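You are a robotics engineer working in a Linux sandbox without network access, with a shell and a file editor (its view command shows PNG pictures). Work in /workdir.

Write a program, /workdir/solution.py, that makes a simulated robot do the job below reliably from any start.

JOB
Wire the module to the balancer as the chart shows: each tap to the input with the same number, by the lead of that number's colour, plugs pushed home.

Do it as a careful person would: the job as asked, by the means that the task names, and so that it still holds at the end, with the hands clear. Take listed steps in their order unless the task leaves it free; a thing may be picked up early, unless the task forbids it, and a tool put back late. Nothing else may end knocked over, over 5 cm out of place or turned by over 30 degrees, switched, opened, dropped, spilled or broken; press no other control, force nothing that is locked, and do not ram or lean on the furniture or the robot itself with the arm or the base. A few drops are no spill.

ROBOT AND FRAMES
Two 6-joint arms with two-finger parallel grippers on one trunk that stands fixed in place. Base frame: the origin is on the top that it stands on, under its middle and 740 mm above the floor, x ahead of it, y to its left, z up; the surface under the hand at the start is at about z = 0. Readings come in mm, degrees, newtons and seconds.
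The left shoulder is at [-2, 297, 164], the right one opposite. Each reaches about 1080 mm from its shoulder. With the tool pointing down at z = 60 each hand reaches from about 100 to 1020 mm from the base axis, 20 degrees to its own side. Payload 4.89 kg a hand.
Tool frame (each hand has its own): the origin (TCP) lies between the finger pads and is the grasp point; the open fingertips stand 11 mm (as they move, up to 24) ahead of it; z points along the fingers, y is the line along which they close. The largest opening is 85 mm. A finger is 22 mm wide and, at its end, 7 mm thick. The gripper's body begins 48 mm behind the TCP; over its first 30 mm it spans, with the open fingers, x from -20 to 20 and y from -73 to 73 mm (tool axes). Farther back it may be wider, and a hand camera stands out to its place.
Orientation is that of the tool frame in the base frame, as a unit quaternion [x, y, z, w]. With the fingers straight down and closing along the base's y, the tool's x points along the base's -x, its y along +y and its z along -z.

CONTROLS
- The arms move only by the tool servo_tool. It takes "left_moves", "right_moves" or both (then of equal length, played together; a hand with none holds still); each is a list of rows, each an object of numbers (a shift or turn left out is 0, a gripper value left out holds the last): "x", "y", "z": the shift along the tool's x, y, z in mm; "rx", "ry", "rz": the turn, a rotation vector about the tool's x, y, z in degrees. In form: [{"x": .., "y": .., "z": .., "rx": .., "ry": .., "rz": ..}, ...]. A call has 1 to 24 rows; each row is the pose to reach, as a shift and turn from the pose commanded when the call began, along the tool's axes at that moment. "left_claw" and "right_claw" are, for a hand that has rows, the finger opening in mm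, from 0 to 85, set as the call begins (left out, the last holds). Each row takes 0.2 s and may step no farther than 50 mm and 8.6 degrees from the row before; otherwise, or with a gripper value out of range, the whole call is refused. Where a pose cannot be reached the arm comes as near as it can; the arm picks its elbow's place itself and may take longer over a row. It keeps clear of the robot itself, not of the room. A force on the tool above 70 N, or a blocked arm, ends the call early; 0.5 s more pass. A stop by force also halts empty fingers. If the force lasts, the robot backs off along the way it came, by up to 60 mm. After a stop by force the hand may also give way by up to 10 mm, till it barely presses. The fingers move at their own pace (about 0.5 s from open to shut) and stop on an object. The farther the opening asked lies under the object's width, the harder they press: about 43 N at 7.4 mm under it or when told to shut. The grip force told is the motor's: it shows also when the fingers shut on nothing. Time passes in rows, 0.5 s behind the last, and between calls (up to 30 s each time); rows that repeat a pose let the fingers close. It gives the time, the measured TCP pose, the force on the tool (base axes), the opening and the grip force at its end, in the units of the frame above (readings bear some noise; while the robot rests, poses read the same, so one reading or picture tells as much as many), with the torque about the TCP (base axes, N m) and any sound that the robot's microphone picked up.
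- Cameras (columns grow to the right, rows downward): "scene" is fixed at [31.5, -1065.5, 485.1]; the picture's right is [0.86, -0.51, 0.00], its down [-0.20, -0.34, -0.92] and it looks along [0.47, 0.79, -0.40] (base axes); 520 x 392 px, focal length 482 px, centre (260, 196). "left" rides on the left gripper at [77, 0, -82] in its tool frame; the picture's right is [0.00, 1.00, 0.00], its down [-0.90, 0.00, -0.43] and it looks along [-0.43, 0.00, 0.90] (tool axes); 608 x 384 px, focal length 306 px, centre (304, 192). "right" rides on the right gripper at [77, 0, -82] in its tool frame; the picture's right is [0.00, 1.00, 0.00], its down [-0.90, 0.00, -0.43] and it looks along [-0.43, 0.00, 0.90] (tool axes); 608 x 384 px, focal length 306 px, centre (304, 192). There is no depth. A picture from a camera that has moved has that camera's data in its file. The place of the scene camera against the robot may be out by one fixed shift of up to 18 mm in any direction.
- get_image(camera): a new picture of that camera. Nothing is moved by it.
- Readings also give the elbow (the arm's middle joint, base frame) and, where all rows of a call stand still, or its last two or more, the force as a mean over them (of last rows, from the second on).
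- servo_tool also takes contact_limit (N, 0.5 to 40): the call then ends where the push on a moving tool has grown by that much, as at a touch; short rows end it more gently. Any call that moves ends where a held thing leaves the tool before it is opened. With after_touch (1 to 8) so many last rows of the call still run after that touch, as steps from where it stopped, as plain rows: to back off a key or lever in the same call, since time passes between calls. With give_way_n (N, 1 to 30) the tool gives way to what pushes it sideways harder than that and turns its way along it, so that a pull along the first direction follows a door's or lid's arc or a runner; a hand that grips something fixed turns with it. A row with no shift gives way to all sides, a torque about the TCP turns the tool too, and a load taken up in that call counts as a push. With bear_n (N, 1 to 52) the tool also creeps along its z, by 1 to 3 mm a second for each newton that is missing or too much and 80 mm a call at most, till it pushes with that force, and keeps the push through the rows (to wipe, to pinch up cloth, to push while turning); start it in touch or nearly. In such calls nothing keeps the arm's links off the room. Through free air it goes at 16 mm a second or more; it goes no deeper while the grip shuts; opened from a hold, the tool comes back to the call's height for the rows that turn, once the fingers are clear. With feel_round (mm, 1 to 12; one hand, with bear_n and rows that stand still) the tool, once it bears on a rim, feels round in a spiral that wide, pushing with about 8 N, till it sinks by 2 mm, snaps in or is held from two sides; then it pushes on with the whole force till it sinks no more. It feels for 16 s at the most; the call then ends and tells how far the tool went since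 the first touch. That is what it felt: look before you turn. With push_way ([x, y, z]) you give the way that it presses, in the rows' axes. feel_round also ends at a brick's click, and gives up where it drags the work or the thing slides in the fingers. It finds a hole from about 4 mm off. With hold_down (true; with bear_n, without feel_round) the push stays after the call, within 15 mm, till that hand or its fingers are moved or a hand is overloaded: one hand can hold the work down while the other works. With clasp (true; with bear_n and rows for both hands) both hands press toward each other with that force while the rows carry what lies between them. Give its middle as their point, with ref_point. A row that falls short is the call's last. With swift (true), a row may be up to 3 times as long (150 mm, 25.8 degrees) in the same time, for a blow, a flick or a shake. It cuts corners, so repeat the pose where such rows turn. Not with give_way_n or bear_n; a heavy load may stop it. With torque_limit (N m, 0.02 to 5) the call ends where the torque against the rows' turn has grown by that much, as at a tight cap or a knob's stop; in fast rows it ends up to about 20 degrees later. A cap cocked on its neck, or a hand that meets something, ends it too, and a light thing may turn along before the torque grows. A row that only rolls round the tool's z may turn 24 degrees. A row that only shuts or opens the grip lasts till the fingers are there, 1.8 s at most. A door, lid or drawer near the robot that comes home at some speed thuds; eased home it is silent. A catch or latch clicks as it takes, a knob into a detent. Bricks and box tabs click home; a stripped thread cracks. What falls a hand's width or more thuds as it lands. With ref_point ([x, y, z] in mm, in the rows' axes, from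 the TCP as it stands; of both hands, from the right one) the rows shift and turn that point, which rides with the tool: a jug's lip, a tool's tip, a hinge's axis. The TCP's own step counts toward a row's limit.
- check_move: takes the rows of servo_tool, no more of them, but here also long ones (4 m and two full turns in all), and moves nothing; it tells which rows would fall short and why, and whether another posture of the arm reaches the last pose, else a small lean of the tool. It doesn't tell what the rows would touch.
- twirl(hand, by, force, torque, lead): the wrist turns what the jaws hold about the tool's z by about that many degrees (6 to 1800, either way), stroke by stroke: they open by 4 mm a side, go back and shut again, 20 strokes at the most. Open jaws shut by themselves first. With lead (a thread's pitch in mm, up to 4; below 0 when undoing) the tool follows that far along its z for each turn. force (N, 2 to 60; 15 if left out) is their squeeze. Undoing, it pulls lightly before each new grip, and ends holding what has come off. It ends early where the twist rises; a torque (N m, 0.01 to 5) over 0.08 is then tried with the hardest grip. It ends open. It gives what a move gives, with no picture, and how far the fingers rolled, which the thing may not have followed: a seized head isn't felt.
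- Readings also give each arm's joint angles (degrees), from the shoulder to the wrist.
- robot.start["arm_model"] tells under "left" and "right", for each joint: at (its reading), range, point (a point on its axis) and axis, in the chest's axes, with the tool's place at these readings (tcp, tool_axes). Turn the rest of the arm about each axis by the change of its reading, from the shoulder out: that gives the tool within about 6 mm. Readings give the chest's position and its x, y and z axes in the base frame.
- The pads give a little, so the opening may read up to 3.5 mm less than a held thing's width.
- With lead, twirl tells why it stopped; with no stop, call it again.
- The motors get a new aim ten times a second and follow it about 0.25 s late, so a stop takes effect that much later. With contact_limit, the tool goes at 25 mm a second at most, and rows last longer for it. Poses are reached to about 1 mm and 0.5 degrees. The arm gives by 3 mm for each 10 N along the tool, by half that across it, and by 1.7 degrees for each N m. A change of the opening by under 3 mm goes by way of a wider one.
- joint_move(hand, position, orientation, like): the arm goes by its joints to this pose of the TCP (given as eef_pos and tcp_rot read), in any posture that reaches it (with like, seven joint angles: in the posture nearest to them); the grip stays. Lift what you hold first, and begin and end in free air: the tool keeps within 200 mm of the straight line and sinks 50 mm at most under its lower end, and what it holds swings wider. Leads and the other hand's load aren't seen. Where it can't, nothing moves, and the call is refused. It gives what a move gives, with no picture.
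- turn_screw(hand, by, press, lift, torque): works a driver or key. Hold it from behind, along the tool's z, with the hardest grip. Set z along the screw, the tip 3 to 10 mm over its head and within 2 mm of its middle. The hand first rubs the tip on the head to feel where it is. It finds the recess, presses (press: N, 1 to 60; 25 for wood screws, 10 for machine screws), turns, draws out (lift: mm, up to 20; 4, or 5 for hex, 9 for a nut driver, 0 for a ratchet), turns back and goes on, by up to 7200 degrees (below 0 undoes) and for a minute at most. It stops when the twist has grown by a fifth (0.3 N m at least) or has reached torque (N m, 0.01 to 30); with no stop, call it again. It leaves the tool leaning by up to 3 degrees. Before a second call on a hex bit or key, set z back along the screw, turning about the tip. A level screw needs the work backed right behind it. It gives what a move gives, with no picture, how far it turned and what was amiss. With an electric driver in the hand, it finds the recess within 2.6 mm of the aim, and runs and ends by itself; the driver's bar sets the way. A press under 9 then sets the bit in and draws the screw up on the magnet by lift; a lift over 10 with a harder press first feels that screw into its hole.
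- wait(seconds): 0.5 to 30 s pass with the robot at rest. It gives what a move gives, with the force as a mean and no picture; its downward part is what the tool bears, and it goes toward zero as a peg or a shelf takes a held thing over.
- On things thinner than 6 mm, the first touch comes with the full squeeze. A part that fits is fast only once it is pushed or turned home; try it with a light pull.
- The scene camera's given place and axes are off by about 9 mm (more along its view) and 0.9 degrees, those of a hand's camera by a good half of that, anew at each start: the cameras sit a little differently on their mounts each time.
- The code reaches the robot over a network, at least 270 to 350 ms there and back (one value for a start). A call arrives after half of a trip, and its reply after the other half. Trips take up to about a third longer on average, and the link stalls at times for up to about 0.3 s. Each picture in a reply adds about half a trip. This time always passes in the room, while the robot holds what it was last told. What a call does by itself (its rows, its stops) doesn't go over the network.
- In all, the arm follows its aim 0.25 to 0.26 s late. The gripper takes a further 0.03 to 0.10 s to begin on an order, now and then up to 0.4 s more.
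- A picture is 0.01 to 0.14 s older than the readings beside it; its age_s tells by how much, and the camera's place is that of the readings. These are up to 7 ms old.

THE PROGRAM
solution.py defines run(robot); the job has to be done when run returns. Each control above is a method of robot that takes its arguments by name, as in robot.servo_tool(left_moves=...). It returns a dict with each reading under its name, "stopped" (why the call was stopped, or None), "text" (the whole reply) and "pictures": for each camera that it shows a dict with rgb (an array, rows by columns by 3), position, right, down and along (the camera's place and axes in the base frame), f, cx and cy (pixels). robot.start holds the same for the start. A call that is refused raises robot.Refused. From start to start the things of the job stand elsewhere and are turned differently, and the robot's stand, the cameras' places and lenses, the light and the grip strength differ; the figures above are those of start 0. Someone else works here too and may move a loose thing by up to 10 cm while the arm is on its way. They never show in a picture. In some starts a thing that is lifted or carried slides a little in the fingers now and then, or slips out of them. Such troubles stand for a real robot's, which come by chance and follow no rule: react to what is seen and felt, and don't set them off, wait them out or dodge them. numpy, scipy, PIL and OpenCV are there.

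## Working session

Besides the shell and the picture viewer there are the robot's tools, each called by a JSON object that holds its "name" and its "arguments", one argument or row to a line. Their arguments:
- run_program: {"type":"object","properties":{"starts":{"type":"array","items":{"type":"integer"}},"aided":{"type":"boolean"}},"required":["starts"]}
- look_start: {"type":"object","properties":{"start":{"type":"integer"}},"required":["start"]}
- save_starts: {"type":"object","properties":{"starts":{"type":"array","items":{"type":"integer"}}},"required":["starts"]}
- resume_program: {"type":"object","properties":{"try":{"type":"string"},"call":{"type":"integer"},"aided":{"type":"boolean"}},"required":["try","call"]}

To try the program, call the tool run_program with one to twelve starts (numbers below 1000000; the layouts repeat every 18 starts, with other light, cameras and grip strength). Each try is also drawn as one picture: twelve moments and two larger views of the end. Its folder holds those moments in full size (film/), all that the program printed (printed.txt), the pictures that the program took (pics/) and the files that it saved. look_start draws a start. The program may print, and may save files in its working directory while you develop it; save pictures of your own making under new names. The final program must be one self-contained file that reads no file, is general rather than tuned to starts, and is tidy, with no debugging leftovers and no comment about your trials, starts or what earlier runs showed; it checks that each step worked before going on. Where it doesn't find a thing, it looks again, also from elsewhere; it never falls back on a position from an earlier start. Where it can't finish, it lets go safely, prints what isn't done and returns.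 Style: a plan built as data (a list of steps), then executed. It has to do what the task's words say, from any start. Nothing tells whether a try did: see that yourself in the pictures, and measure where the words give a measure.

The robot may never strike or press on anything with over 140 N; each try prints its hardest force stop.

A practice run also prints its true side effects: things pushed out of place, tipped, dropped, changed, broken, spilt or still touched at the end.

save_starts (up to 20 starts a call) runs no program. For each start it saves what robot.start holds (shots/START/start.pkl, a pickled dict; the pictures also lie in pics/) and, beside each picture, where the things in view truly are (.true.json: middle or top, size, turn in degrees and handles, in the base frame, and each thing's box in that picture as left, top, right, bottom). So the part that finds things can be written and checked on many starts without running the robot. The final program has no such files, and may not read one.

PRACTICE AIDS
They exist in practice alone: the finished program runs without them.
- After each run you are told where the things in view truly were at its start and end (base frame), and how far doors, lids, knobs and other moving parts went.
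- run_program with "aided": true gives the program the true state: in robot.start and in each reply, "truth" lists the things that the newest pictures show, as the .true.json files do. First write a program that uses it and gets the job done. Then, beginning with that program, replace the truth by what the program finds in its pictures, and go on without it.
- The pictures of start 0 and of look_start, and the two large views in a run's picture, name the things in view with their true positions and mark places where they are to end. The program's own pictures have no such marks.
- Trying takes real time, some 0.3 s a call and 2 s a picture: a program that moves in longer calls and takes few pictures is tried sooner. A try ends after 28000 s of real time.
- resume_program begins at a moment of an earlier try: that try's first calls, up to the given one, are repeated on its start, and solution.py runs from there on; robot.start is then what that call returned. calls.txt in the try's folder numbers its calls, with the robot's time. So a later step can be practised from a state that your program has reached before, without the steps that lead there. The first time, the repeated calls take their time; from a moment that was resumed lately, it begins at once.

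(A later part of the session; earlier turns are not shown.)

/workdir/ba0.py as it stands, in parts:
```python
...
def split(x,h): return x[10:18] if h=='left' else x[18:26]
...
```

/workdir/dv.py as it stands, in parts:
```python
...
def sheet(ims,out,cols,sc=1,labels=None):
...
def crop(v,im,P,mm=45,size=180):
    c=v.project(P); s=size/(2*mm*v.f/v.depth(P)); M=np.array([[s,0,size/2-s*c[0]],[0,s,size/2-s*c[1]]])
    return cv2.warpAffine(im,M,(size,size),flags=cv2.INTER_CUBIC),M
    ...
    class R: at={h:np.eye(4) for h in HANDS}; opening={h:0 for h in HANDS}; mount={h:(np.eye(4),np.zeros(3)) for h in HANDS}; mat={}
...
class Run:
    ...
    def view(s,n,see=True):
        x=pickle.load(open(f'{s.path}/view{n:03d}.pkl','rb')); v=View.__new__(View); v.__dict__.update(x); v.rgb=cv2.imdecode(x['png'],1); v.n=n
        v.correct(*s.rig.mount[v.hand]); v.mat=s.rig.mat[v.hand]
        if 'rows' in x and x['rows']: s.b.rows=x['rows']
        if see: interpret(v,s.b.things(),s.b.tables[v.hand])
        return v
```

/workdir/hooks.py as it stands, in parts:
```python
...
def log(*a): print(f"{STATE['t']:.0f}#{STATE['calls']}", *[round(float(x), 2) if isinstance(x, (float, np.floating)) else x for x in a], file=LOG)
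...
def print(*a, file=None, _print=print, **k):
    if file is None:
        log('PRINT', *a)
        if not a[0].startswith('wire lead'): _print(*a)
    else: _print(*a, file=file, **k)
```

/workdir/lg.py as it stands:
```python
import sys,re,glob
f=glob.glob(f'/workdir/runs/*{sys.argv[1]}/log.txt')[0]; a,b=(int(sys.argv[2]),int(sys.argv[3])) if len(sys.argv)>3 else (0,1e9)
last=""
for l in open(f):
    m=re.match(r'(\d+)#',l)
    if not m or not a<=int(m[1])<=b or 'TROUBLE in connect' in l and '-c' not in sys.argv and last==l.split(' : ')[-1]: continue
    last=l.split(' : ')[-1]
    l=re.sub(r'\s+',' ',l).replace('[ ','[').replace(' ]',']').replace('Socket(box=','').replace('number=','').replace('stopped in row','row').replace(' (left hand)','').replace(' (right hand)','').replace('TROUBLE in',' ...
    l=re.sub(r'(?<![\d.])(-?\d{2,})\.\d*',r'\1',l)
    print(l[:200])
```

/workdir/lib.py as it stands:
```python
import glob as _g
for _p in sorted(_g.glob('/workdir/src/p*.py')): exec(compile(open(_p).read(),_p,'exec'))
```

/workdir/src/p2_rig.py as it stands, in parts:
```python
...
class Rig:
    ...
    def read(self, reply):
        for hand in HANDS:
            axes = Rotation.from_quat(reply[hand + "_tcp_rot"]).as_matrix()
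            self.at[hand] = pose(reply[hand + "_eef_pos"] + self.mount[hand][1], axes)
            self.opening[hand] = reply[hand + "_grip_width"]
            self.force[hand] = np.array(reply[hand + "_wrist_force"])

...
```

```bash
cd /workdir; cat src/p6_plug.py; sed -n 38,64p src/p5_bench.py; cat dv.py; cat cv.py
```

```text
# ---------------------------------------------------------------- plugs

# A plug's frame: the origin is in the middle of its body, z runs along the pin and x along the lead's boot.
BODY = np.array([7.5, 6.5, 16.0])
PIN_LENGTH, PIN_TIP, BOOT_AT = 18.0, 34.0, 8.0
PIN_POINTS = np.array([[0, 0, z] for z in np.linspace(18, 32.5, 6)])
BOOT_POINTS = np.array([[x, 0, BOOT_AT] for x in np.linspace(9, 21.5, 6)])
OUTLINE = np.vstack([Box(np.eye(4), 2 * BODY - 1.4).corners(), [[17, 0, BOOT_AT], [0, 0, PIN_TIP]]])
LOOK_ALIKE_TURNS = [pose(axes=turn([1, 0, 0], flip) @ turn(UP, roll)) for flip in (0, 180) for roll in (0, 90, 180, 270)]


def body_samples():
    """Points on the three faces and nine edges that an eye on the plug's positive side sees, with axis and extent."""
    cells = [(np.arange(count) + 0.5) / count * 2 - 1 for count in (4, 4, 8)]
    faces, edges = [], []
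    for axis in range(3):
        grid = list(itertools.product(*(cells[k] if k != axis else [1] for k in range(3))))
        area = 4 * BODY.prod() / BODY[axis] / len(grid)
        faces += [(*np.multiply(point, BODY - 0.3), axis, area) for point in grid]
        for signs in ((1, 1), (1, -1), (-1, 1)):
            length = 1.7 * BODY[axis] / len(cells[axis]) * (0.5 if signs == (1, 1) else 1)
            edges += [(*np.insert(np.array(signs, float), axis, 0.85 * t) * (BODY - 0.45), axis, length) for t in cells[axis]]
    return np.array(faces), np.array(edges)


FACE_SAMPLES, EDGE_SAMPLES = body_samples()


class Patch:
    """The part of a view round a point, made ready for scoring poses of a plug of one colour."""

    SIZE, SCALE, DIRECTIONS = 240, 2.0, 12

    def __init__(self, view, colour, point):
        self.view = view
        self.zoom = self.SCALE * view.depth(point) / view.f
        self.origin = self.SIZE / 2 - self.zoom * view.project(point)
        warp = np.column_stack([np.eye(2) * self.zoom, self.origin])

        def cut(image, outside=0.0, flags=cv2.INTER_LINEAR):
            return cv2.warpAffine(image.astype(np.float32), warp, (self.SIZE,) * 2, flags=flags, borderValue=outside)

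        self.known_depth = cut(np.minimum(view.known_depth, 1e4), flags=cv2.INTER_NEAREST)
        red, green, blue = np.log(cut(view.rgb * (MAT_PAINT / view.mat), tuple(MAT_PAINT)) + 0.04).transpose(2, 0, 1)
        gold = np.clip(((red + green) / 2 - blue - 0.05) / 0.5, 0, 1) * np.exp(-np.maximum(np.abs(red - green - 0.15) - 0.15, 0) * 6)
        regions = [cut(evidence(view, colour)), gold]
        self.regions = {blur: [cv2.GaussianBlur(region, (0, 0), blur * self.SCALE * k) for region, k in zip(regions, (1, 0.55))]
                        for blur in (2.4, 1.1)}
        light = cv2.GaussianBlur(cut(np.log(view.rgb + 20.0), (4.5,) * 3), (0, 0), 0.6 * self.SCALE)
        across, down = (cv2.Sobel(light, -1, *order) * (self.SCALE / 8) for order in ((1, 0), (0, 1)))
        angles = np.arange(self.DIRECTIONS) * np.pi / self.DIRECTIONS
        slopes = np.array([np.linalg.norm(np.cos(a) * down - np.sin(a) * across, axis=2) for a in angles], np.float32)
        slopes = np.maximum(slopes - np.roll(slopes, self.DIRECTIONS // 2, axis=0), 0)
        self.edges = (slopes / (slopes + 0.07)).reshape(-1, self.SIZE)

    def score(self, poses, blur, pin=1.0):
        """How well each pose fits, and what a perfect fit would get; both in square mm of the plug's outline."""
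        view = self.view
        eye = np.einsum("nji,nj->ni", poses[:, :3, :3], view.eye - poses[:, :3, 3])
        toward, signs = unit(eye), np.where(eye < 0, -1.0, 1.0)[:, None]
        facing, across = np.abs(toward), np.sqrt(np.maximum(1 - toward ** 2, 0))
        stalks = np.vstack([PIN_POINTS, BOOT_POINTS])
        local = np.concatenate([FACE_SAMPLES[:, :3] * signs, stalks + 0 * signs, EDGE_SAMPLES[:, :3] * signs], axis=1)
        axes = poses[:, :3, :3].transpose(0, 2, 1) @ view.T[:3, :3]
        middle = ((poses[:, :3, 3] - view.eye) @ view.T[:3, :3])[:, None]
        camera = (local @ axes + middle).astype(np.float32)
        pixels = camera[..., :2] / camera[..., 2:] * np.float32(view.f * self.zoom)
        pixels += (view.middle * self.zoom + self.origin).astype(np.float32)
        seen = camera[..., 2] < cv2.remap(self.known_depth, pixels, None, cv2.INTER_NEAREST) + 3

        steps, spread = -stalks / (toward[:, None] + 1e-9), BODY / (facing[:, None] + 1e-9)
        enter, leave = (steps - spread).max(axis=2), (steps + spread).min(axis=2)
        free = enter > leave
        free[:, :6] |= leave[:, :6] < 0
        face_axis, edge_axis = FACE_SAMPLES[:, 3].astype(int), EDGE_SAMPLES[:, 3].astype(int)
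        weights = np.concatenate([FACE_SAMPLES[:, 4] * facing[:, face_axis],
                                  free * np.repeat(across[:, [2, 0]] * [30 * pin, 20], 6, axis=1),
                                  2.6 * EDGE_SAMPLES[:, 4] * across[:, edge_axis]], axis=1) * seen

        slant = axes[..., :2] - middle[..., :2] * axes[..., 2:] / middle[..., 2:]
        direction = np.round(np.arctan2(slant[..., 1], slant[..., 0]) * self.DIRECTIONS / np.pi) % self.DIRECTIONS
        n = len(FACE_SAMPLES)
        pixels[:, n + 12:, 1] += direction[:, edge_axis] * self.SIZE
        own, gold = self.regions[blur]
        values = np.concatenate([cv2.remap(image, np.ascontiguousarray(part), None, cv2.INTER_LINEAR) for image, part in
                                 zip((own, gold, own, self.edges), np.split(pixels, [n, n + 6, n + 12], axis=1))], axis=1)
        along = unit(slant[:, 2]).astype(np.float32)[:, None] * self.SCALE
        aside = along[..., ::-1] * np.float32([1, -1])
        flanks = [cv2.remap(gold, pixels[:, n:n + 6] + k * aside, None, cv2.INTER_LINEAR) for k in (-3.3, -1, 1, 3.3)]
        cap = cv2.remap(gold, pixels[:, n + 5:n + 6] + along * np.float32([[0], [2.8]]), None, cv2.INTER_LINEAR)
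        values[:, n:n + 6] = 0.4 * (values[:, n:n + 6] + flanks[1] + flanks[2]) - 0.5 * (flanks[0] + flanks[3]) - 0.2
        values[:, n + 5] += 1.5 * (cap[:, 0] - cap[:, 1]) - 0.7
        values[:, n + 12:] -= 0.15
        return (values * weights).sum(axis=1), 0.75 * weights.sum(axis=1)


def climb(score, poses, spreads, tries, random):
    """Improve each pose by random steps.  Gives the poses and their scores, best first."""
    best = score(poses)
    for spread in spreads:
        children = jiggled(np.repeat(poses, tries, axis=0), spread, random).reshape(len(poses), tries, 4, 4)
        scores = score(children.reshape(-1, 4, 4)).reshape(len(poses), tries)
        better = scores.max(axis=1) > best
        poses = np.where(better[:, None, None], children[np.arange(len(poses)), scores.argmax(axis=1)], poses)
        best = np.maximum(best, scores.max(axis=1))
    order = np.argsort(-best)
    return poses[order], best[order]


def shrinking(first, last, count, shape=(1, 1, 1, 4, 4, 7)):
    return np.outer(np.geomspace(first, last, count), shape)


Fit = namedtuple("Fit", "T quality lead")


def fit_plug(views, colour, point, things, holes):
    """The pose of the plug near the point, how well it fits (1 is perfect), and its lead over any other pose."""
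    random = np.random.default_rng(1)
    patches = [Patch(view, colour, point) for view in views]
    things = [thing for thing in things if thing.gap(point) < 45]
    holes = holes[np.linalg.norm(holes - point, axis=1) < 50]

    def score(poses, blur=1.1):
        outline = OUTLINE @ poses[:, :3, :3].transpose(0, 2, 1) + poses[:, None, :3, 3]
        gaps = np.min([outline[..., 2]] + [thing.gap(outline) for thing in things], axis=0)
        for hole in holes:
            gaps[np.linalg.norm(outline[:, -1, :2] - hole[:2], axis=1) < 3, -1] = 0
        sunk = np.maximum(-gaps - 0.8, 0).sum(axis=1)
        return sum(patch.score(poses, blur)[0] for patch in patches) - 6 * len(patches) * sunk

    def rough(poses):
        return score(poses, 2.4)

    poses = np.tile(np.eye(4), (2500, 1, 1))
    poses[:, :3, :3] = Rotation.from_quat(random.normal(size=(2500, 4))).as_matrix()
    poses[:, :3, 3] = point + random.normal(size=(2500, 3)) * 4.5
    upright = [pose(hole + UP * BODY[2], turn(UP, yaw) @ DOWN) for hole in holes for yaw in range(0, 360, 45)]
    poses = np.concatenate([poses[np.argsort(-rough(poses))[:24]], np.reshape(upright, (-1, 4, 4))])
    poses, _ = climb(rough, poses, shrinking(4, 1.5, 6), 10, random)
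    poses = np.array([T @ change for T in poses[:3] for change in LOOK_ALIKE_TURNS] + list(poses[3:8]))
    poses, _ = climb(score, poses, shrinking(2.2, 0.7, 7), 12, random)
    poses = np.array([poses[0] @ change for change in LOOK_ALIKE_TURNS] + list(poses[1:4]))
    poses, scores = climb(score, poses, shrinking(1.2, 0.3, 9), 20, random)
    (T, *_), (best, *_) = climb(score, poses[:2], shrinking(0.6, 0.15, 8), 60, random)
    ideal = sum(patch.score(T[None], 1.1)[1][0] for patch in patches) + 150
    rival = max([s for other, s in zip(poses, scores) if angle_between(other, T) > 45], default=0)
    return Fit(T, best / ideal, (best - rival) / ideal)


PINCHED = {"pin": np.array([[0, 0, 19], [0, 0, 33]]), "top": np.array([[-7, 0, -14], [7, 0, -14], [0, 0, 8]])}


def fit_held(views, colour, tool, grip, kind):
    """The pose of a held plug in the tool's frame, starting from the grip as last known, and how well it fits."""
    random = np.random.default_rng(1)
    patches = [Patch(view, colour, carry(tool @ grip, [0, 0, 9])) for view in views]
    pinched, pin = carry(grip, PINCHED[kind]).mean(axis=0), 8.0 if kind == "top" else 1.0

    def score(grips, blur=1.1):
        points = PINCHED[kind] @ grips[:, :3, :3].transpose(0, 2, 1) + grips[:, None, :3, 3]
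        strain = 12 * (points[..., 1] ** 2).sum(axis=1) + 3 * np.linalg.norm(points.mean(axis=1) - pinched, axis=1)
        strain += 0.5 * angle_between(grips, grip)
        return sum(patch.score(tool @ grips, blur, pin)[0] for patch in patches) - pin * strain

    rolls = range(-165, 181, 15) if kind == "pin" else [0]
    grips = np.array([pose(pinched + [x, 0, z], turn([0, 1, 0], pitch)) @ pose(-pinched) @ grip @ pose(axes=turn(UP, roll))
                      for pitch in range(-48, 49, 8) for roll in rolls for x, z in ((0, 0), (-4, 0), (4, 0), (0, 4), (0, 9))])
    shape = (1, 1, 1, 3, 3, 6) if kind == "pin" else (1, 0.4, 1, 1, 4, 1)
    grips = np.concatenate([grip[None], grips[np.argsort(-score(grips, 2.4))[:9]]])
    grips, _ = climb(score, grips, shrinking(2, 0.5, 8, shape), 20, random)
    (best, *_), _ = climb(score, grips[:2], shrinking(0.6, 0.12, 9, shape), 60, random)
    found, ideal = np.sum([patch.score((tool @ best)[None], 1.1, pin) for patch in patches], axis=0)[:, 0]
    return best, found / (ideal + 100)
        """Pictures from those of the poses that the hand can get to."""
        views = []
        for T in poses:
            try:
                views.append(self.look(hand, T))
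            except Trouble:
                continue
        return views

    def sockets(self, name):
        return socket_places(self.rows[name], SOCKET_TOP[name])

    def seated(self, socket, yaw=0.0, row=None):
        """The pose of a plug that is home in this socket; at yaw 0 its boot points to the other box."""
        row = self.rows[socket.box] if row is None else row
        yaw += np.degrees(row[2]) + 180 * (socket.box == "balancer")
        return pose(socket_places(row, SOCKET_TOP[socket.box])[socket.number] + UP * BODY[2], turn(UP, yaw) @ DOWN)

    def strips(self):
        base = on_floor(self.rows["balancer"])
        return [Box(base @ pose([x, y, 12]), [42, 168, 24]) for x in (-15, 205) for y in (-280, 280)]

    def holes(self):
        return np.vstack([carry(strip.T, [[0, y, 12] for y in (-63, -21, 21, 63)]) for strip in self.strips()])

    def things(self):
        """Boxes for all that stands on the bench."""
from lib import *
import pickle
def load(path):
    d=pickle.load(open(path,'rb')); vs=[]
    for x in d['views']:
        v=View.__new__(View); v.__dict__.update(x); vs.append(v)
        if 'png' in x: v.rgb=cv2.imdecode(x['png'],1)
    for h in HANDS:
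        m=[np.median(v.rgb[:240:4,::4],axis=(0,1)) for v in vs[:13] if v.hand==h]
        for v in vs:
            if v.hand==h and not hasattr(v,'mat'): v.mat=np.median(m,axis=0)
    d['views']=vs; return d
def sheet(ims,out,cols,sc=1,labels=None):
    ims=[cv2.resize(np.ascontiguousarray(i),None,fx=sc,fy=sc,interpolation=cv2.INTER_CUBIC if sc>1 else cv2.INTER_AREA) for i in ims]
    H=max(i.shape[0] for i in ims);W=max(i.shape[1] for i in ims)
    rows=(len(ims)+cols-1)//cols
    M=np.zeros((rows*H,cols*W,3),np.uint8)
    for k,i in enumerate(ims):
        if i.ndim==2: i=np.dstack([i]*3)
        i=i.copy()
        if labels: cv2.putText(i,str(labels[k]),(3,12),0,0.4,(255,0,255),1)
        M[k//cols*H:k//cols*H+i.shape[0],k%cols*W:k%cols*W+i.shape[1]]=i
    cv2.imwrite(out,M[...,::-1])
def ortho(v,x0,x1,y0,y1,z,res=1.0,grid=50):
    xs=np.arange(x1,x0,-res); ys=np.arange(y1,y0,-res)
    X,Y=np.meshgrid(xs,ys,indexing='ij')
    p=v.project(np.dstack([X,Y,np.full_like(X,z)])).astype(np.float32)
    im=cv2.remap(v.rgb,p[...,0],p[...,1],cv2.INTER_CUBIC)
    if grid:
        for x in range(int(np.ceil(x0/grid))*grid,int(x1),grid):
            r=int((x1-x)/res); im[min(r,len(xs)-1),::4]=(255,0,0); cv2.putText(im,str(x),(0,r),0,0.35,(255,255,0),1)
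        for y in range(int(np.ceil(y0/grid))*grid,int(y1),grid):
            c=int((y1-y)/res); im[::4,min(c,len(ys)-1)]=(255,0,0); cv2.putText(im,str(y),(c,im.shape[0]-3),0,0.35,(255,255,0),1)
    return im
def draw_box(im,v,b,col=(255,0,255),sc=1):
    c=b.corners()
    for i in range(8):
        for j in range(i+1,8):
            if bin(i^j).count('1')==1:
                P=c[i]+np.linspace(0,1,12)[:,None]*(c[j]-c[i]); P=P[v.depth(P)>20]
                if len(P)>1: cv2.polylines(im,[np.round(((v.project(P)+.5)*sc-.5)*16).astype(np.int32)],False,col,1,cv2.LINE_AA,4)
import json,glob
def truth(s):
    out=[]
    for f in sorted(glob.glob(f'/workdir/shots/{s%18}/pics/*.true.json')):
        t=json.load(open(f)); t=t if isinstance(t,list) else t['things']
        for x in t:
            if 'plug' in x['name'] and not any(distance(x['centre'],o['centre'])<3 for o in out): out.append(x)
    return out
def scatter(sets,xr,yr,size=600,step=(.1,.1)):
    im=np.full((size,size,3),235,np.uint8)
    fx=lambda x:((x-xr[0])/(xr[1]-xr[0])*(size-1)); fy=lambda y:((yr[1]-y)/(yr[1]-yr[0])*(size-1))
    for x in np.arange(np.ceil(xr[0]/step[0])*step[0],xr[1],step[0]): im[:,int(fx(x))]=200; cv2.putText(im,f'{x:.2g}' if abs(x)>1e-6 else '0',(int(fx(x)),size-3),0,.35,(0,0,0))
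    for y in np.arange(np.ceil(yr[0]/step[1])*step[1],yr[1],step[1]): im[int(fy(y))]=200; cv2.putText(im,f'{y:.2g}' if abs(y)>1e-6 else '0',(0,int(fy(y))),0,.35,(0,0,0))
    for x,y,c in sets:
        X=np.clip(fx(x),0,size-2).astype(int);Y=np.clip(fy(y),0,size-2).astype(int)
        for a in (0,1):
            for b in (0,1): im[Y+a,X+b]=c
    return im
PAINT=dict(black=(0,0,0),brown=(120,70,30),red=(230,0,0),orange=(255,130,0),yellow=(220,220,0),green=(0,170,0),blue=(0,0,255),white=(255,0,255),gold=(0,230,230),mat=(130,160,190),teal=(0,110,110),grey=(140,140,140))

def bare_rig():
    rig=Rig.__new__(Rig); rig.solids,rig.loose,rig.aside,rig.loads,rig.mat=[],[],{},{},{}; rig.random=np.random.default_rng(0)
    rig.at={h:PARKING[h][0] for h in HANDS}; rig.aim=dict(rig.at); rig.opening={h:85 for h in HANDS}; return rig
def bench_of(d):
    b=Bench(bare_rig()); b.rows=d['rows']; b.chart=d.get('chart'); b.furnish(); V=d['views']
    for h in HANDS:
        b.tables[h]=paint_table(np.median(np.vstack([v.rgb[:240:4,::4].reshape(-1,3) for v in V[:13] if v.hand==h]),axis=0))
    b.see=lambda vs:[(interpret(v,b.things(),b.tables[v.hand]),v)[1] for v in vs]
    v=b.see([v for v in V if v.tag=='chart'][:1])
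    if v and b.chart is None:
        b.try_looks=lambda h,P:v
        try: b.order=b.read_chart()
        except Trouble as t: b.order=t
    return b
def groups(d):
    G={}
    for v in d['views']:
        if isinstance(v.tag,tuple): G.setdefault(v.tag[:2],[]).append(v)
    return G
def crop(v,im,P,mm=45,size=180):
    c=v.project(P); s=size/(2*mm*v.f/v.depth(P)); M=np.array([[s,0,size/2-s*c[0]],[0,s,size/2-s*c[1]]])
    return cv2.warpAffine(im,M,(size,size),flags=cv2.INTER_CUBIC),M
def show(v):
    pal=np.array([PAINT[k] for k in PAINTS]+[(200,200,200)],float)
    return np.clip(v.shares/255.@pal+(1-v.shares.sum(2,keepdims=True)/255.)*255,0,255).astype(np.uint8)
np.set_printoptions(precision=2,suppress=True,linewidth=200)

def from_png(f,hand):
    j=json.load(open(f[:-3]+'json')); j['rgb']=cv2.imread(f)[...,::-1].copy()
    class R: at={h:np.eye(4) for h in HANDS}; opening={h:0 for h in HANDS}; mount={h:(np.eye(4),np.zeros(3)) for h in HANDS}; mat={}
    return View(hand,j,R)
def draw_plug(v,T,P=None,mm=40,size=150,im=None):
    im,M=crop(v,v.rgb if im is None else im,T[:3,3] if P is None else P,mm,size); im=im.copy()
    px=lambda Q:np.round((v.project(carry(T,np.array(Q,float)))@M[:,:2].T+M[:,2])*16).astype(np.int32)
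    c=Box(np.eye(4),2*BODY).corners(); eye=carry(inverse(T),v.eye); hid=int(np.argmin(c@np.sign(eye)))
    for i in range(8):
        for j in range(i+1,8):
            if bin(i^j).count('1')==1 and hid not in(i,j): cv2.polylines(im,[px([c[i],c[j]])],False,(255,0,255),1,cv2.LINE_AA,4)
    cv2.polylines(im,[px([[0,0,16],[0,0,34]])],False,(0,255,255),1,cv2.LINE_AA,4); cv2.polylines(im,[px([[7.5,0,8],[20,0,8]])],False,(0,255,0),1,cv2.LINE_AA,4)
    return im

class Run:
        import os
        s.path=path if os.path.exists(path) else glob.glob(f'/workdir/runs/*{path}')[0]; d=pickle.load(open(s.path+'/bench.pkl','rb')); s.d=d
        rig=bare_rig(); rig.mat=d['mat']; rig.mount=d['mounts']; s.rig=rig
        b=s.b=Bench(rig); b.rows=d['rows']; b.chart=d['chart']; b.furnish(); b.tables={h:paint_table(m) for h,m in d['mat'].items()}
        s.fits=[]
        if os.path.exists(s.path+'/fits.pkl'):
          with open(s.path+'/fits.pkl','rb') as f:
            while True:
                try: s.fits.append(pickle.load(f))
                except EOFError: break
    def view(s,n,see=True):
        x=pickle.load(open(f'{s.path}/view{n:03d}.pkl','rb')); v=View.__new__(View); v.__dict__.update(x); v.rgb=cv2.imdecode(x['png'],1); v.n=n
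        v.correct(*s.rig.mount[v.hand]); v.mat=s.rig.mat[v.hand]
        if 'rows' in x and x['rows']: s.b.rows=x['rows']
        if see: interpret(v,s.b.things(),s.b.tables[v.hand])
        return v
"""cv.py COLS MM run:t ...   crops of the views of the last fit before time t"""
import sys,re
from dv import *
ims=[];lab=[];R={}
for a in sys.argv[3:]:
    name,t=a.split(':'); name=name if '_' in name else open('cur').read().strip()+'_start'+name
    if name not in R: R[name]=Run(name)
    r=R[name]; last=None
    for l in open(r.path+'/log.txt'):
        m=re.match(r'(\d+)#\d+ +(fit|held) \w+ (?:\w+ )?\[([\d, ]+)\]',l)
        if m and int(m[1])<=int(t): last=[int(x) for x in m[3].split(',')]
    f=[f for f in r.fits if f['views']==last][-1]
    for n in (last*3)[:3]:
        v=r.view(n,False); im,M=crop(v,v.rgb,f['T'][:3,3],float(sys.argv[2]),260); ims.append(im); lab.append(f"{a} {f['colour']} v{n}")
sheet(ims,'v/a.png',int(sys.argv[1]),1,lab)
```

```bash
cd /workdir; ls runs/015_start0 | head -20; ls runs/015_start0/film | head; for s in 0 4 8 12 14 16; do echo "== $s"; python3 lg.py 015_start$s | grep -E '^[0-9]+#[0-9]+ (press|take)|pushed' | cut -c1-70 | awk '{printf "%s | ", $0} END {print ""}' | sed -e 's/merit [-0-9.]* open [0-9]* slant [0-9.]*//g' | cut -c1-1500; done 2>&1 | head -30
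```

```text
bench.pkl
calls.txt
film
film.png
fits.pkl
log.txt
noway.pkl
pics
printed.txt
solution.py
view000.pkl
view001.pkl
view002.pkl
view003.pkl
view004.pkl
view005.pkl
view006.pkl
view007.pkl
view008.pkl
view009.pkl
00_0s.png
01_47s.png
02_106s.png
03_171s.png
04_293s.png
05_485s.png
06_809s.png
07_1003s.png
08_1235s.png
09_1520s.png
== 0
61#41 take top left    | 112#60 pushed True [0.7 -0.6 1.8] boot 176  | 138#78 take pin left  anchor [450 -141 116 | 171#97 take pin left  anchor [450 -141 116 | 247#125 pushed True [0.2 -0.4 0.9] boot 0  | 269#139 take lead right  anchor [260 18 40] | 304#158 take top left    | 352#177 pushed True [-0.1 -0.3 3.1] boot 0  | 393#201 take top right    | 417#216 take top right    | 504#238 pushed True [-0.5 -0.2 1.1] boot 0  | 520#250 take pin left  anchor [275 -152 71] | 592#284 pushed True [0.6 -0.2 1.5] boot 176  | 612#298 take pin right    | 704#337 pushed True [1. -1.7 6.8] boot 176  | 724#347 press module, 1) True  | 741#360 take pin left  anchor [453 -79 116 | 804#389 take pin left  anchor [453 -79 116 | 869#415 pushed True [0.1 -0.1 0.5] boot 0  | 894#432 take pin right    | 966#462 pushed True [-0.5 -0.6 2.1] boot 0  | 987#477 take lead left  anchor [275 -90 7 | 1034#503 take pin left  anchor [275 -90 71 | 1102#533 pushed True [-0.2 -0.5 3.1] boot 176  | 1117#542 press module, 0) True  | 1133#554 take top right    | 1183#571 pushed True [-0.4 -0. 3.9] boot 0  | 1198#579 press balancer, 4) True  | 1213#590 take lead right  anchor [275 -214  | 1242#608 take lead left  anchor [275 -214 7 | 1316#632 take pin right  anchor [275 -214  | 1400#663 pushed True [0.2 -0.8 2.3] boot 176  | 1416#675 take pin right    | 1488#704 pushed True [-0. -0.2 1.2] boot 176  | 1503#716 take pin right  anchor [446 -203  | 1599#755 pushed False [5.3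 -1. 11] boot 0  | 1621#765 pushed True [0.9 -0.
== 4
57#40 take lead left    | 104#62 take pin left    | 173#92 pushed True [-0.2 0.7 0.7] boot 168  | 195#107 take pin left  anchor [449 246 116] | 271#137 pushed True [-0.1 0.8 1.6] boot 0  | 300#152 take pin right    | 321#163 take pin left    | 405#204 pushed True [0.6 1.1 5.3] boot 0  | 443#222 take lead left  anchor [275 246 71 | 508#247 take pin left  anchor [275 246 71] | 578#280 pushed True [-0.3 0.2 0.5] boot 168  | 601#295 take pin left    | 675#330 pushed True [-0.2 0.7 1.1] boot 168  | 695#344 take lead left  anchor [462 306 11 | 736#365 take lead left  anchor [462 306 1 | 780#386 take pin left  anchor [462 306 116 | 863#422 pushed True [-0.1 0.6 1.7] boot 0  | 883#435 take top left    | 934#456 pushed True [0.2 0.4 1.] boot 168  | 953#470 take pin left  anchor [468 337 116 | 1034#502 pushed True [0.3 0.5 1.4] boot 0  | 1052#515 take top right    | 1111#537 pushed True [-0.4 -0.7 6.5] boot 0  | 1128#546 press balancer, 4) True  | 1142#557 take lead right  anchor [275 184 | 1190#583 take lead right  anchor [275 184 | 1252#615 take lead left  anchor [275 184  | 1305#639 take lead right  anchor [275 184 | 1346#660 take pin right  anchor [275 184 71] | 1424#693 pushed True [-0.4 -0.3 0.7] boot 156  | 1445#706 take body left    | 1516#735 take pin right    | 1611#770 pushed False [0.1 0.9 18] boot 0  | 1638#785 pushed True [0.3 -1.4 0.7] boot 0  | 1655#798 take lead left  anchor [275 153 7 | 1704#819 take pin right  anchor [275 153 | 1782#855 pushed True [0.1 -0.3 0.4] boo
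== 8
56#39 take body left    | 107#63 take pin left    | 183#93 pushed True [0.4 0.2 0.2] boot -172  | 204#107 take pin left  anchor [436 25 116] | 294#151 take body left  anchor [433 33 1 | 342#174 take pin left  anchor [433 33 116]  | 421#207 pushed True [0.8 -0.1 0.8] boot 0  | 440#219 take pin left    | 517#251 pushed True [0.1 0.6 3.2] boot -173  | 550#273 take lead left  anchor [429 63 116 | 608#301 take pin left  anchor [429 63 116] | 637#319 take pin left  anchor [429 63 116] | 666#336 take lead left  anchor [429 63 11 | 727#363 take pin left  anchor [429 63 116] | 773#391 take top left    | 869#415 pushed True [-0.4 0.5 0.] boot -173  | 889#429 take pin left  anchor [429 63 116]  | 960#457 pushed True [-0.1 0.1 2.6] boot 0  | 983#475 take pin left    | 1060#507 pushed True [0.3 -0.2 2.3] boot 0  | 1082#522 take pin left  anchor [274 76 71] | 1160#554 pushed True [0.1 0.5 1.4] boot -173  | 1188#574 take top left    | 1230#592 pushed True [1. 0.7 1.1] boot -173  | 1259#613 take lead left  anchor [422 124  | 1301#642 take lead left  anchor [422 124 1 | 1338#665 take top left  anchor [422 124 11 | 1396#685 pushed True [-0.4 0.4 0.6] boot 0  | 1421#700 take top right    | 1472#719 pushed True [0.1 0.2 0.5] boot -173  | 1493#733 take lead right  anchor [437 2.1 | 1523#751 take lead right  anchor [437 1.6 | 1554#770 take lead right  anchor [437 1.8 | 1606#791 take pin right  anchor [436 1.9 1 | 1680#823 pushed True [-0.1 0.2 0.3] boot 0  | 1696#835 take lead right    | 1746#856 
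== 12
56#40 take top left    | 114#60 pushed True [-0. 0.4 0.8] boot 0  | 151#86 take lead left  anchor [274 215 71] | 200#108 take pin left  anchor [274 215 71 | 228#125 take body left  anchor [274 215  | 275#148 take lead left  anchor [274 215 7 | 315#169 take lead left  anchor [274 215 7 | 359#190 take pin left  anchor [274 215 71] | 431#218 pushed True [-0.3 -0. -0.1] boot -171  | 449#230 take lead right    | 521#257 take pin left    | 598#286 pushed True [-0.3 0.3 4.7] boot 0  | 613#293 press balancer, 2) True  | 643#307 take pin right  anchor [274 246 71 | 721#340 pushed True [0.3 -0.2 0.1] boot -171  | 738#353 take pin left    | 833#390 pushed True [0.4 0.2 5.2] boot 0  | 853#403 take pin left  anchor [274 277 71]  | 925#433 pushed True [0.2 -0.2 1.4] boot -171  | 956#453 take top left    | 1006#472 pushed True [0.1 0.6 0.4] boot 0  | 1026#486 take lead left  anchor [274 308 7 | 1072#507 take pin left  anchor [274 308 71 | 1145#540 pushed True [0.3 -0.5 -0.1] boot -171  | 1168#554 take top right    | 1220#571 pushed True [1. -0.6 2.2] boot 0  | 1237#583 take pin right  anchor [274 184  | 1308#612 pushed True [0. 0.2 0.6] boot -171  | 1329#626 take pin right    | 1374#649 take pin left    | 1445#679 pushed True [0. -0. 1.5] boot 0  | 1464#692 take lead right  anchor [274 153 | 1508#713 take pin right  anchor [274 153 71 | 1581#745 pushed True [0. 0.8 0.4] boot -171  | 1600#759 take pin right    | 1676#791 pushed True [0.3 0.2 1.] boot 0  | 1701#806 take lead right  anchor [27
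== 14
54#40 take top left    | 102#55 pushed True [-0.5 0.3 2.6] boot 0  | 130#72 take pin left  anchor [275 14 71]  | 209#107 pushed True [0.1 -0.1 0.1] boot -179  | 231#121 take pin left    | 297#153 pushed True [0.3 0.5 1.5] boot 0  | 348#179 take pin right  anchor [275 45 71] | 425#210 pushed True [-0.1 0.4 0.5] boot 179  | 444#224 take pin right    | 527#256 pushed True [-0.7 -0.2 1.2] boot 179  | 548#272 take pin left  anchor [465 77 116] | 612#300 pushed True [0.5 0.1 1.1] boot 0  | 634#315 take lead left  anchor [480 300 4 | 688#340 take lead left  anchor [480 300 4 | 738#368 take pin left  anchor [480 300 40] | 802#398 pushed True [0.1 -0.1 3.6] boot -179  | 824#414 take top left  anchor [465 108 11 | 882#431 pushed True [-0.6 1.3 1.4] boot 0  | 901#444 take top right    | 950#460 pushed True [-0. 0.8 0.2] boot 0  | 970#473 take lead right  anchor [275 -16  | 1026#500 take lead right  anchor [275 -16 | 1074#522 take lead right  anchor [275 -16 | 1120#543 take lead right  anchor [275 -16 | 1193#569 take pin right  anchor [275 -16 71 | 1278#603 pushed True [-0.2 0.6 0.8] boot 179  | 1298#617 take pin right    | 1373#649 pushed True [-0.2 0.7 1.2] boot 179  | 1392#663 take pin right  anchor [465 -47 11 | 1465#696 pushed True [-0.1 0.2 0.5] boot 0  | 1480#708 take top left    | 1540#729 pushed True [-0.5 0.3 0.9] boot 179  | 1568#747 take body right  anchor [465 -7 | 1616#769 take pin right  anchor [465 -78 11 | 1692#802 pushed True [0.3 0.6 1.3] boot 0  | 1717#818 take pin le
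== 16
64#43 take pin left    | 138#73 pushed True [-0.5 0. 1.8] boot 0  | 174#96 take top right    | 269#116 pushed True [0.1 -0.2 1.4] boot 0  | 284#128 take pin left  anchor [275 -84 71 | 339#156 take pin left  anchor [275 -84 71]  | 405#184 pushed True [0.1 0.3 4.8] boot -179  | 420#193 press module, 3) True  | 436#204 take lead right    | 490#227 take pin left    | 563#260 pushed True [0. 0.4 5.1] boot -179  | 580#270 press module, 2) True  | 597#282 take body left  anchor [436 -87  | 658#312 take pin left  anchor [436 -87 116 | 727#341 pushed True [0.1 0.5 1.1] boot 0  | 743#353 take top left    | 795#375 pushed True [-0.5 -0.7 0.9] boot 0  | 812#388 take lead left  anchor [275 -22 71 | 860#411 take pin left  anchor [275 -22 71]  | 887#428 take body left  anchor [275 -22  | 927#449 take pin left  anchor [275 -22 71] | 990#475 pushed True [-0.4 0.1 0.9] boot -179  | 1010#489 take top left    | 1062#512 pushed True [0.1 0.1 3.8] boot -179  | 1083#523 press module, 0) True  | 1107#542 take pin left  anchor [436 -25 11 | 1153#570 take lead left  anchor [436 -25  | 1206#599 take pin left  anchor [436 -25 11 | 1272#625 pushed True [-0.1 0.4 0.9] boot 0  | 1298#642 take top left    | 1352#662 pushed True [-0.2 -0.1 0.7] boot -179  | 1373#676 take pin right  anchor [438 -149 1 | 1451#708 pushed True [0.1 -0.6 1.] boot 0  | 1467#720 take lead right    | 1522#743 take body right    | 1569#765 take pin right    | 1634#794 pushed True [0.2 0.2 0.9] boot -179  | 1671#819 take lead right   
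```

```bash
cd /workdir; cat > t25.py <<'E'
import sys,re
from dv import *
ims=[];lab=[];R={}
for a in sys.argv[1:]:
    name,t=a.split(':'); name='015_start'+name
    if name not in R: R[name]=Run(name)
    r=R[name]; last=None
    for l in open(r.path+'/log.txt'):
        m=re.match(r'(\d+)#\d+ +(held) \w+ (?:\w+ )?\[([\d, ]+)\]',l)
        if m and int(m[1])<=int(t): last=[int(x) for x in m[3].split(',')]
    f=[f for f in r.fits if f['views']==last][-1]
    for n in (last*2)[:2]:
        v=r.view(n,False); im,M=crop(v,v.rgb,f['T'][:3,3]+[0,0,-15],70,300); ims.append(im); lab.append(f"{a} {f['colour']} v{n}")
sheet(ims,'v/a.png',4,1,lab)
E
python3 t25.py 0:704 0:1183 4:405 4:1111 12:598 12:833 16:405 16:563
```

```text
(no output)
```

View /workdir/v/a.png

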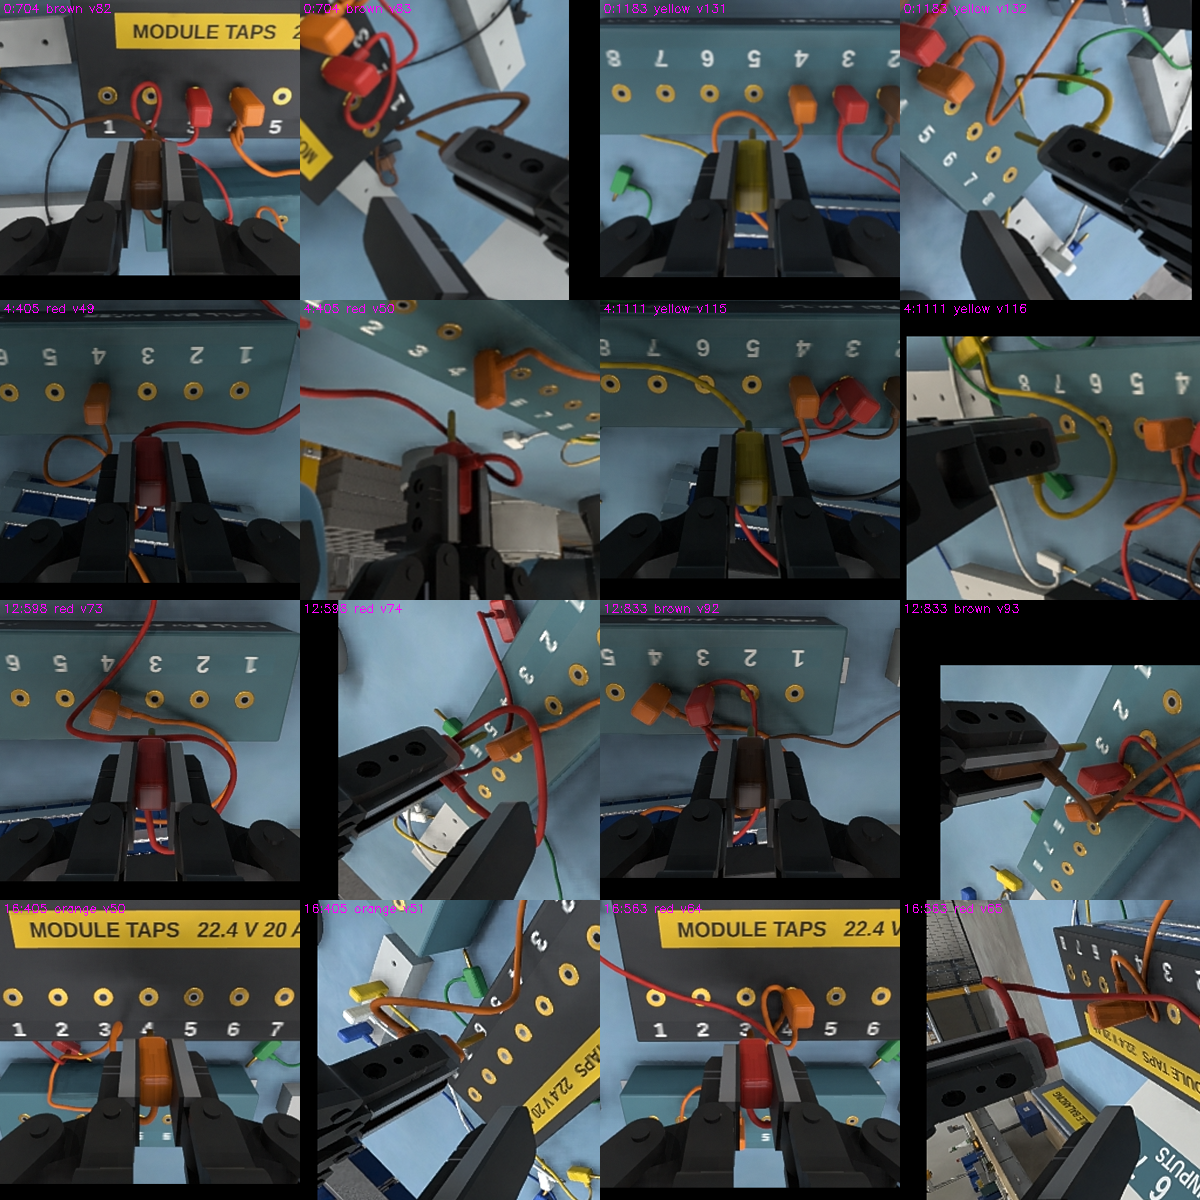

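```bash
cd /workdir; python3 lg.py 015_start0 660 730; echo; python3 lg.py 015_start16 1780 2700 | grep -A400 'find_module_again' | tail -45
```

```text
663#320 insert module, 1) 
687#327 held brown top [82, 83] q 0.49 tip [-0.5 0.5 -1.4] deg 2.01 te [-2.6 1. -2.8] 
697#334 . l [451 -80 149] F [0.1, -0.5, 1.9] w 12 row 4: LIMIT 
702#336 . l [453 -80 138] F [-1.1, 0.0, 3.5] w 12 the left tool went since the first touch: [0.5, -1.1, -11] row 2: it sank and bears again, or is held from two sides 
704#337 . l [453 -80 136] F [-1.7, -0.3, 5.4] w 12 row 6: LIMIT 
704#337 pushed True [1. -1.7 6.8] boot 176 
720#345 . r [453 -79 159] F [0.8, 0.6, 2.7] w 0.0 row 9: LIMIT 
722#346 . r [453 -79 158] F [-0.3, 1.1, 5.9] w 0.0 heard: snap row 7: LIMIT 
724#347 press module, 1) True 
724#347 connect ===== brown [balancer] stuck None 

2528#1258 . l [439 -242 135] F [-0.8, 0.7, 5.7] w 13 heard: snap row 8: LIMIT 
2528#1258 pushed True [0.3 -0.2 3.7] boot -179 
2531#1260 find_module_again 
2537#1264 label 311 None 
2539#1266 label 312 None 
2541#1268 label 313 None 
2544#1270 label 314 None 
2546#1272 label 315 None 
2548#1274 label 316 None 
2557#1278 . l [275 9.2 110] F [0.0, 0.1, 1.7] w 0.0 row 10: LIMIT 
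2558#1279 press balancer, 0) True 
2569#1283 . r [277 -21 110] F [-0.5, 1.0, 2.0] w 0.0 row 10: LIMIT 
2570#1284 press balancer, 1) True 
2577#1288 . r [276 -53 111] F [-0.2, 0.2, 0.8] w 0.0 row 10: LIMIT 
2579#1289 press balancer, 2) True 
2585#1292 . r [275 -85 111] F [0.3, -0.1, 1.4] w 0.0 row 10: LIMIT 
2586#1293 press balancer, 3) True 
2592#1296 . r [275 -115 110] F [0.2, 0.2, 0.4] w 0.0 row 10: LIMIT 
2594#1297 press balancer, 4) True 
2600#1300 . r [275 -146 111] F [0.6, -0.1, 2.1] w 0.0 row 10: LIMIT 
2601#1301 press balancer, 5) True 
2607#1304 . r [275 -177 111] F [-0.7, -0.2, 2.4] w 0.0 row 10: LIMIT 
2608#1305 press balancer, 6) True 
2616#1309 . r [276 -209 110] F [1.3, -0.3, 0.8] w 0.0 row 10: LIMIT 
2617#1310 press balancer, 7) True 
2629#1316 . r [436 -26 158] F [-0.6, -0.2, 4.3] w 0.0 row 11: LIMIT 
2631#1317 . r [437 -25 157] F [-0.7, 0.7, 5.8] w 0.0 row 7: LIMIT 
2632#1318 press module, 0) True 
2638#1321 . r [435 -58 155] F [0.5, 0.8, 1.0] w 0.0 row 10: LIMIT 
2640#1322 press module, 1) True 
2647#1326 . r [437 -88 157] F [0.6, -0.2, 3.0] w 0.0 row 10: LIMIT 
2648#1327 press module, 2) True 
2654#1330 . r [437 -119 157] F [0.0, 0.5, 3.7] w 0.0 row 10: LIMIT 
2656#1331 press module, 3) True 
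2663#1335 . r [437 -151 155] F [-0.4, -0.5, 0.3] w 0.0 row 10: LIMIT 
2664#1336 press module, 4) True 
2671#1340 . r [438 -180 156] F [-0.8, -0.5, 1.1] w 0.0 row 10: LIMIT 
2673#1341 press module, 5) True 
2680#1345 . r [437 -211 155] F [-1.4, 0.4, 2.3] w 0.0 row 10: LIMIT 
2682#1346 press module, 6) True 
2690#1350 . r [439 -243 158] F [0.5, 0.6, 3.3] w 0.0 row 10: LIMIT 
2692#1351 . r [439 -243 158] F [-0.5, 0.6, 6.4] w 0.0 row 6: LIMIT 
2694#1352 press module, 7) True 
2700#1356 PRINT All eight leads are wired. 
2700#1356 cpu 141 MB 243 
```

```bash
cd /workdir; cat > t26.py <<'E'
import re,sys,glob,numpy as np
for S in sys.argv[2:]:
    L=open(f'runs/{sys.argv[1]}_start{S}/log.txt').read().split('\n'); ins={}; cur=None; te=None; last=None; final={}; kind=None
    for l in L:
        m=re.search(r"insert Socket\(box='(\w+)', number=(\d)",l)
        if m: cur=(m[1][0],int(m[2]))
        m=re.search(r" take (\w+)",l)
        if m: kind=m[1]
        m=re.search(r'held \w+ top (\[[\d, ]+\]) q ([\d.-]+).*?(?:true-est \[(.*)\])?$',l)
        if m: te=(len(m[1].split(',')),m[2],m[3].split()[2] if m[3] else None)
        m=re.search(r' \. \w \[(.*?)\] F \[(.*?)\]',l)
        if m: last=(float(m[1].split()[2]),float(m[2].split(',')[2]),'snap' in l)
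        m=re.search(r'pushed True \[(.*)\]',l)
        if m: ins[cur]=(float(m[1].split()[2]),te,last,kind,l.split('#')[0])
        m=re.search(r"press Socket\(box='(\w+)', number=(\d)",l)
        if m: final[(m[1][0],int(m[2]))]=last[0]-(155 if m[1][0]=='m' else 110)+0.35*last[1]
    print(S,' | '.join(f"{k[0]}{k[1]} {v[3][0]} {v[0]:.1f} te{v[1][2]} F{v[2][1]:.0f}{'s' if v[2][2] else '-'} >{final.get(k,np.nan):.1f}" for k,v in ins.items()))
E
python3 t26.py 015 0 4 8 12 14 16
```

```text
0 m3 t 1.8 te-1.2 F1s >1.0 | b3 p 0.9 te-1.2 F2s >1.1 | b2 t 1.1 te-1.1 F1- >1.6 | m2 p 1.5 te-1.6 F1- >1.5 | m1 p 6.8 te-2.8 F5- >5.1 | b1 p 0.5 te0.6 F2s >1.5 | b0 p 2.1 te-2.2 F0s >1.5 | m0 p 3.1 te0. F5- >4.8 | b4 t 3.9 te-1.9 F-4- >5.7 | m4 p 2.3 te-2.5 F19s >1.5 | m5 p 1.2 te-0.6 F2s >1.4 | b5 p 7.6 teNone F0- >1.5 | b6 p 1.2 teNone F1- >1.4 | m6 p 0.3 teNone F18s >1.6 | b7 t 0.4 teNone F0s >1.1 | m7 p 2.3 teNone F24s >4.8
4 m3 p 0.7 te-0.2 F19s >1.4 | b3 p 1.6 te-1.4 F-0s >1.6 | b2 p 5.3 te-2.7 F4s >5.7 | m2 p 0.5 te-0.5 F21s >1.7 | m1 p 1.1 te-0.4 F20s >1.5 | b1 p 1.7 te-1.7 F1s >1.5 | m0 t 1.0 te-0.1 F0s >1.7 | b0 p 1.4 te-1.2 F21s >1.9 | b4 t 6.5 te0.4 F1- >1.7 | m4 p 0.7 te-0.6 F0s >1.8 | b5 p 0.7 teNone F1s >1.7 | m5 p 0.4 te-0.1 F0s >1.3 | b6 p 1.2 teNone F0s >1.7 | m6 p 0.5 teNone F1s >1.3 | b7 p 4.8 teNone F-0- >1.4 | m7 p 2.8 teNone F5- >6.0
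8 m3 p 0.2 te-0.1 F1s >1.7 | b3 p 0.8 te-0.5 F1s >1.3 | m2 t 0.0 te0.2 F0s >1.5 | b2 p 2.6 te-0.2 F6s >3.6 | b1 p 2.3 te0.6 F6s >4.0 | m1 p 1.4 te-1.6 F1s >1.4 | m0 t 1.1 te-1. F1s >1.7 | b0 t 0.6 te-0.6 F2s >0.7 | m4 t 0.5 te-0.1 F1s >1.3 | b4 p 0.3 te-0.1 F0s >1.9 | m5 p -0.1 teNone F2s >1.0 | b5 p 3.0 teNone F4- >2.1 | m6 t 0.2 teNone F22s >1.8 | b6 p 2.4 teNone F6s >5.2 | b7 p 0.3 teNone F-0s >1.3 | m7 t 0.4 teNone F1s >2.0
12 b3 t 0.8 te-0.3 F2s >1.4 | m3 p -0.1 te-0.4 F21s >1.6 | b2 p 4.7 te-0.4 F5- >5.3 | m2 p 0.1 te-0.1 F23s >1.4 | b1 p 5.2 te-1.8 F5s >6.0 | m1 p 1.4 te-1.6 F1s >1.4 | b0 t 0.4 te-0.1 F1s >1.4 | m0 p -0.1 te0.4 F18s >1.7 | b4 t 2.2 te0.2 F3s >1.6 | m4 p 0.6 te-0.9 F0s >1.5 | b5 p 1.5 teNone F1s >1.4 | m5 p 0.4 teNone F1s >1.6 | b6 p 1.0 teNone F2s >1.2 | m6 p 0.5 teNone F2s >1.0 | m7 t 0.4 teNone F1s >1.9 | b7 p 0.9 teNone F2s >1.3
14 b3 t 2.6 te-2. F1s >1.2 | m3 p 0.1 te0.2 F21s >1.4 | b2 p 1.5 te-0.9 F1s >1.2 | m2 p 0.5 te0.3 F2s >1.3 | m1 p 1.2 te-1.1 F0s >1.7 | b1 p 1.1 te-1. F1s >1.4 | m0 p 3.6 te-0.3 F4s >5.6 | b0 t 1.4 te-1.4 F2s >22.6 | b4 t 0.2 te-0.3 F1s >1.6 | m4 p 0.8 te-0.4 F1s >1.4 | m5 p 1.2 teNone F1s >1.8 | b5 p 0.5 teNone F0s >1.3 | m6 t 0.9 teNone F0s >1.7 | b6 p 1.3 teNone F1s >1.3 | b7 p 5.5 teNone F7- >1.3 | m7 p 0.5 teNone F-0s >1.2
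16 b3 t 1.4 te-0.8 F1s >1.7 | m3 p 4.8 te-0.4 F6- >4.2 | m2 p 5.1 te-1.3 F3- >3.9 | b2 p 1.1 te-1.1 F0s >1.4 | b1 t 0.9 te-0.8 F0s >1.6 | m1 p 0.9 te-1.1 F0s >1.3 | m0 t 3.8 te-0.6 F5- >4.8 | b0 p 0.9 te-0.3 F0s >1.5 | m4 t 0.7 te-0.2 F1s >0.9 | b4 p 1.0 te-0.8 F2s >1.0 | m5 p 1.7 teNone F1s >1.4 | b5 p -2.2 teNone F17s >1.8 | m6 t 0.5 teNone F0s >1.7 | b6 p 2.2 teNone F1s >1.9 | b7 t 1.4 teNone F2s >1.0 | m7 p 3.7 teNone F6s >5.9
```

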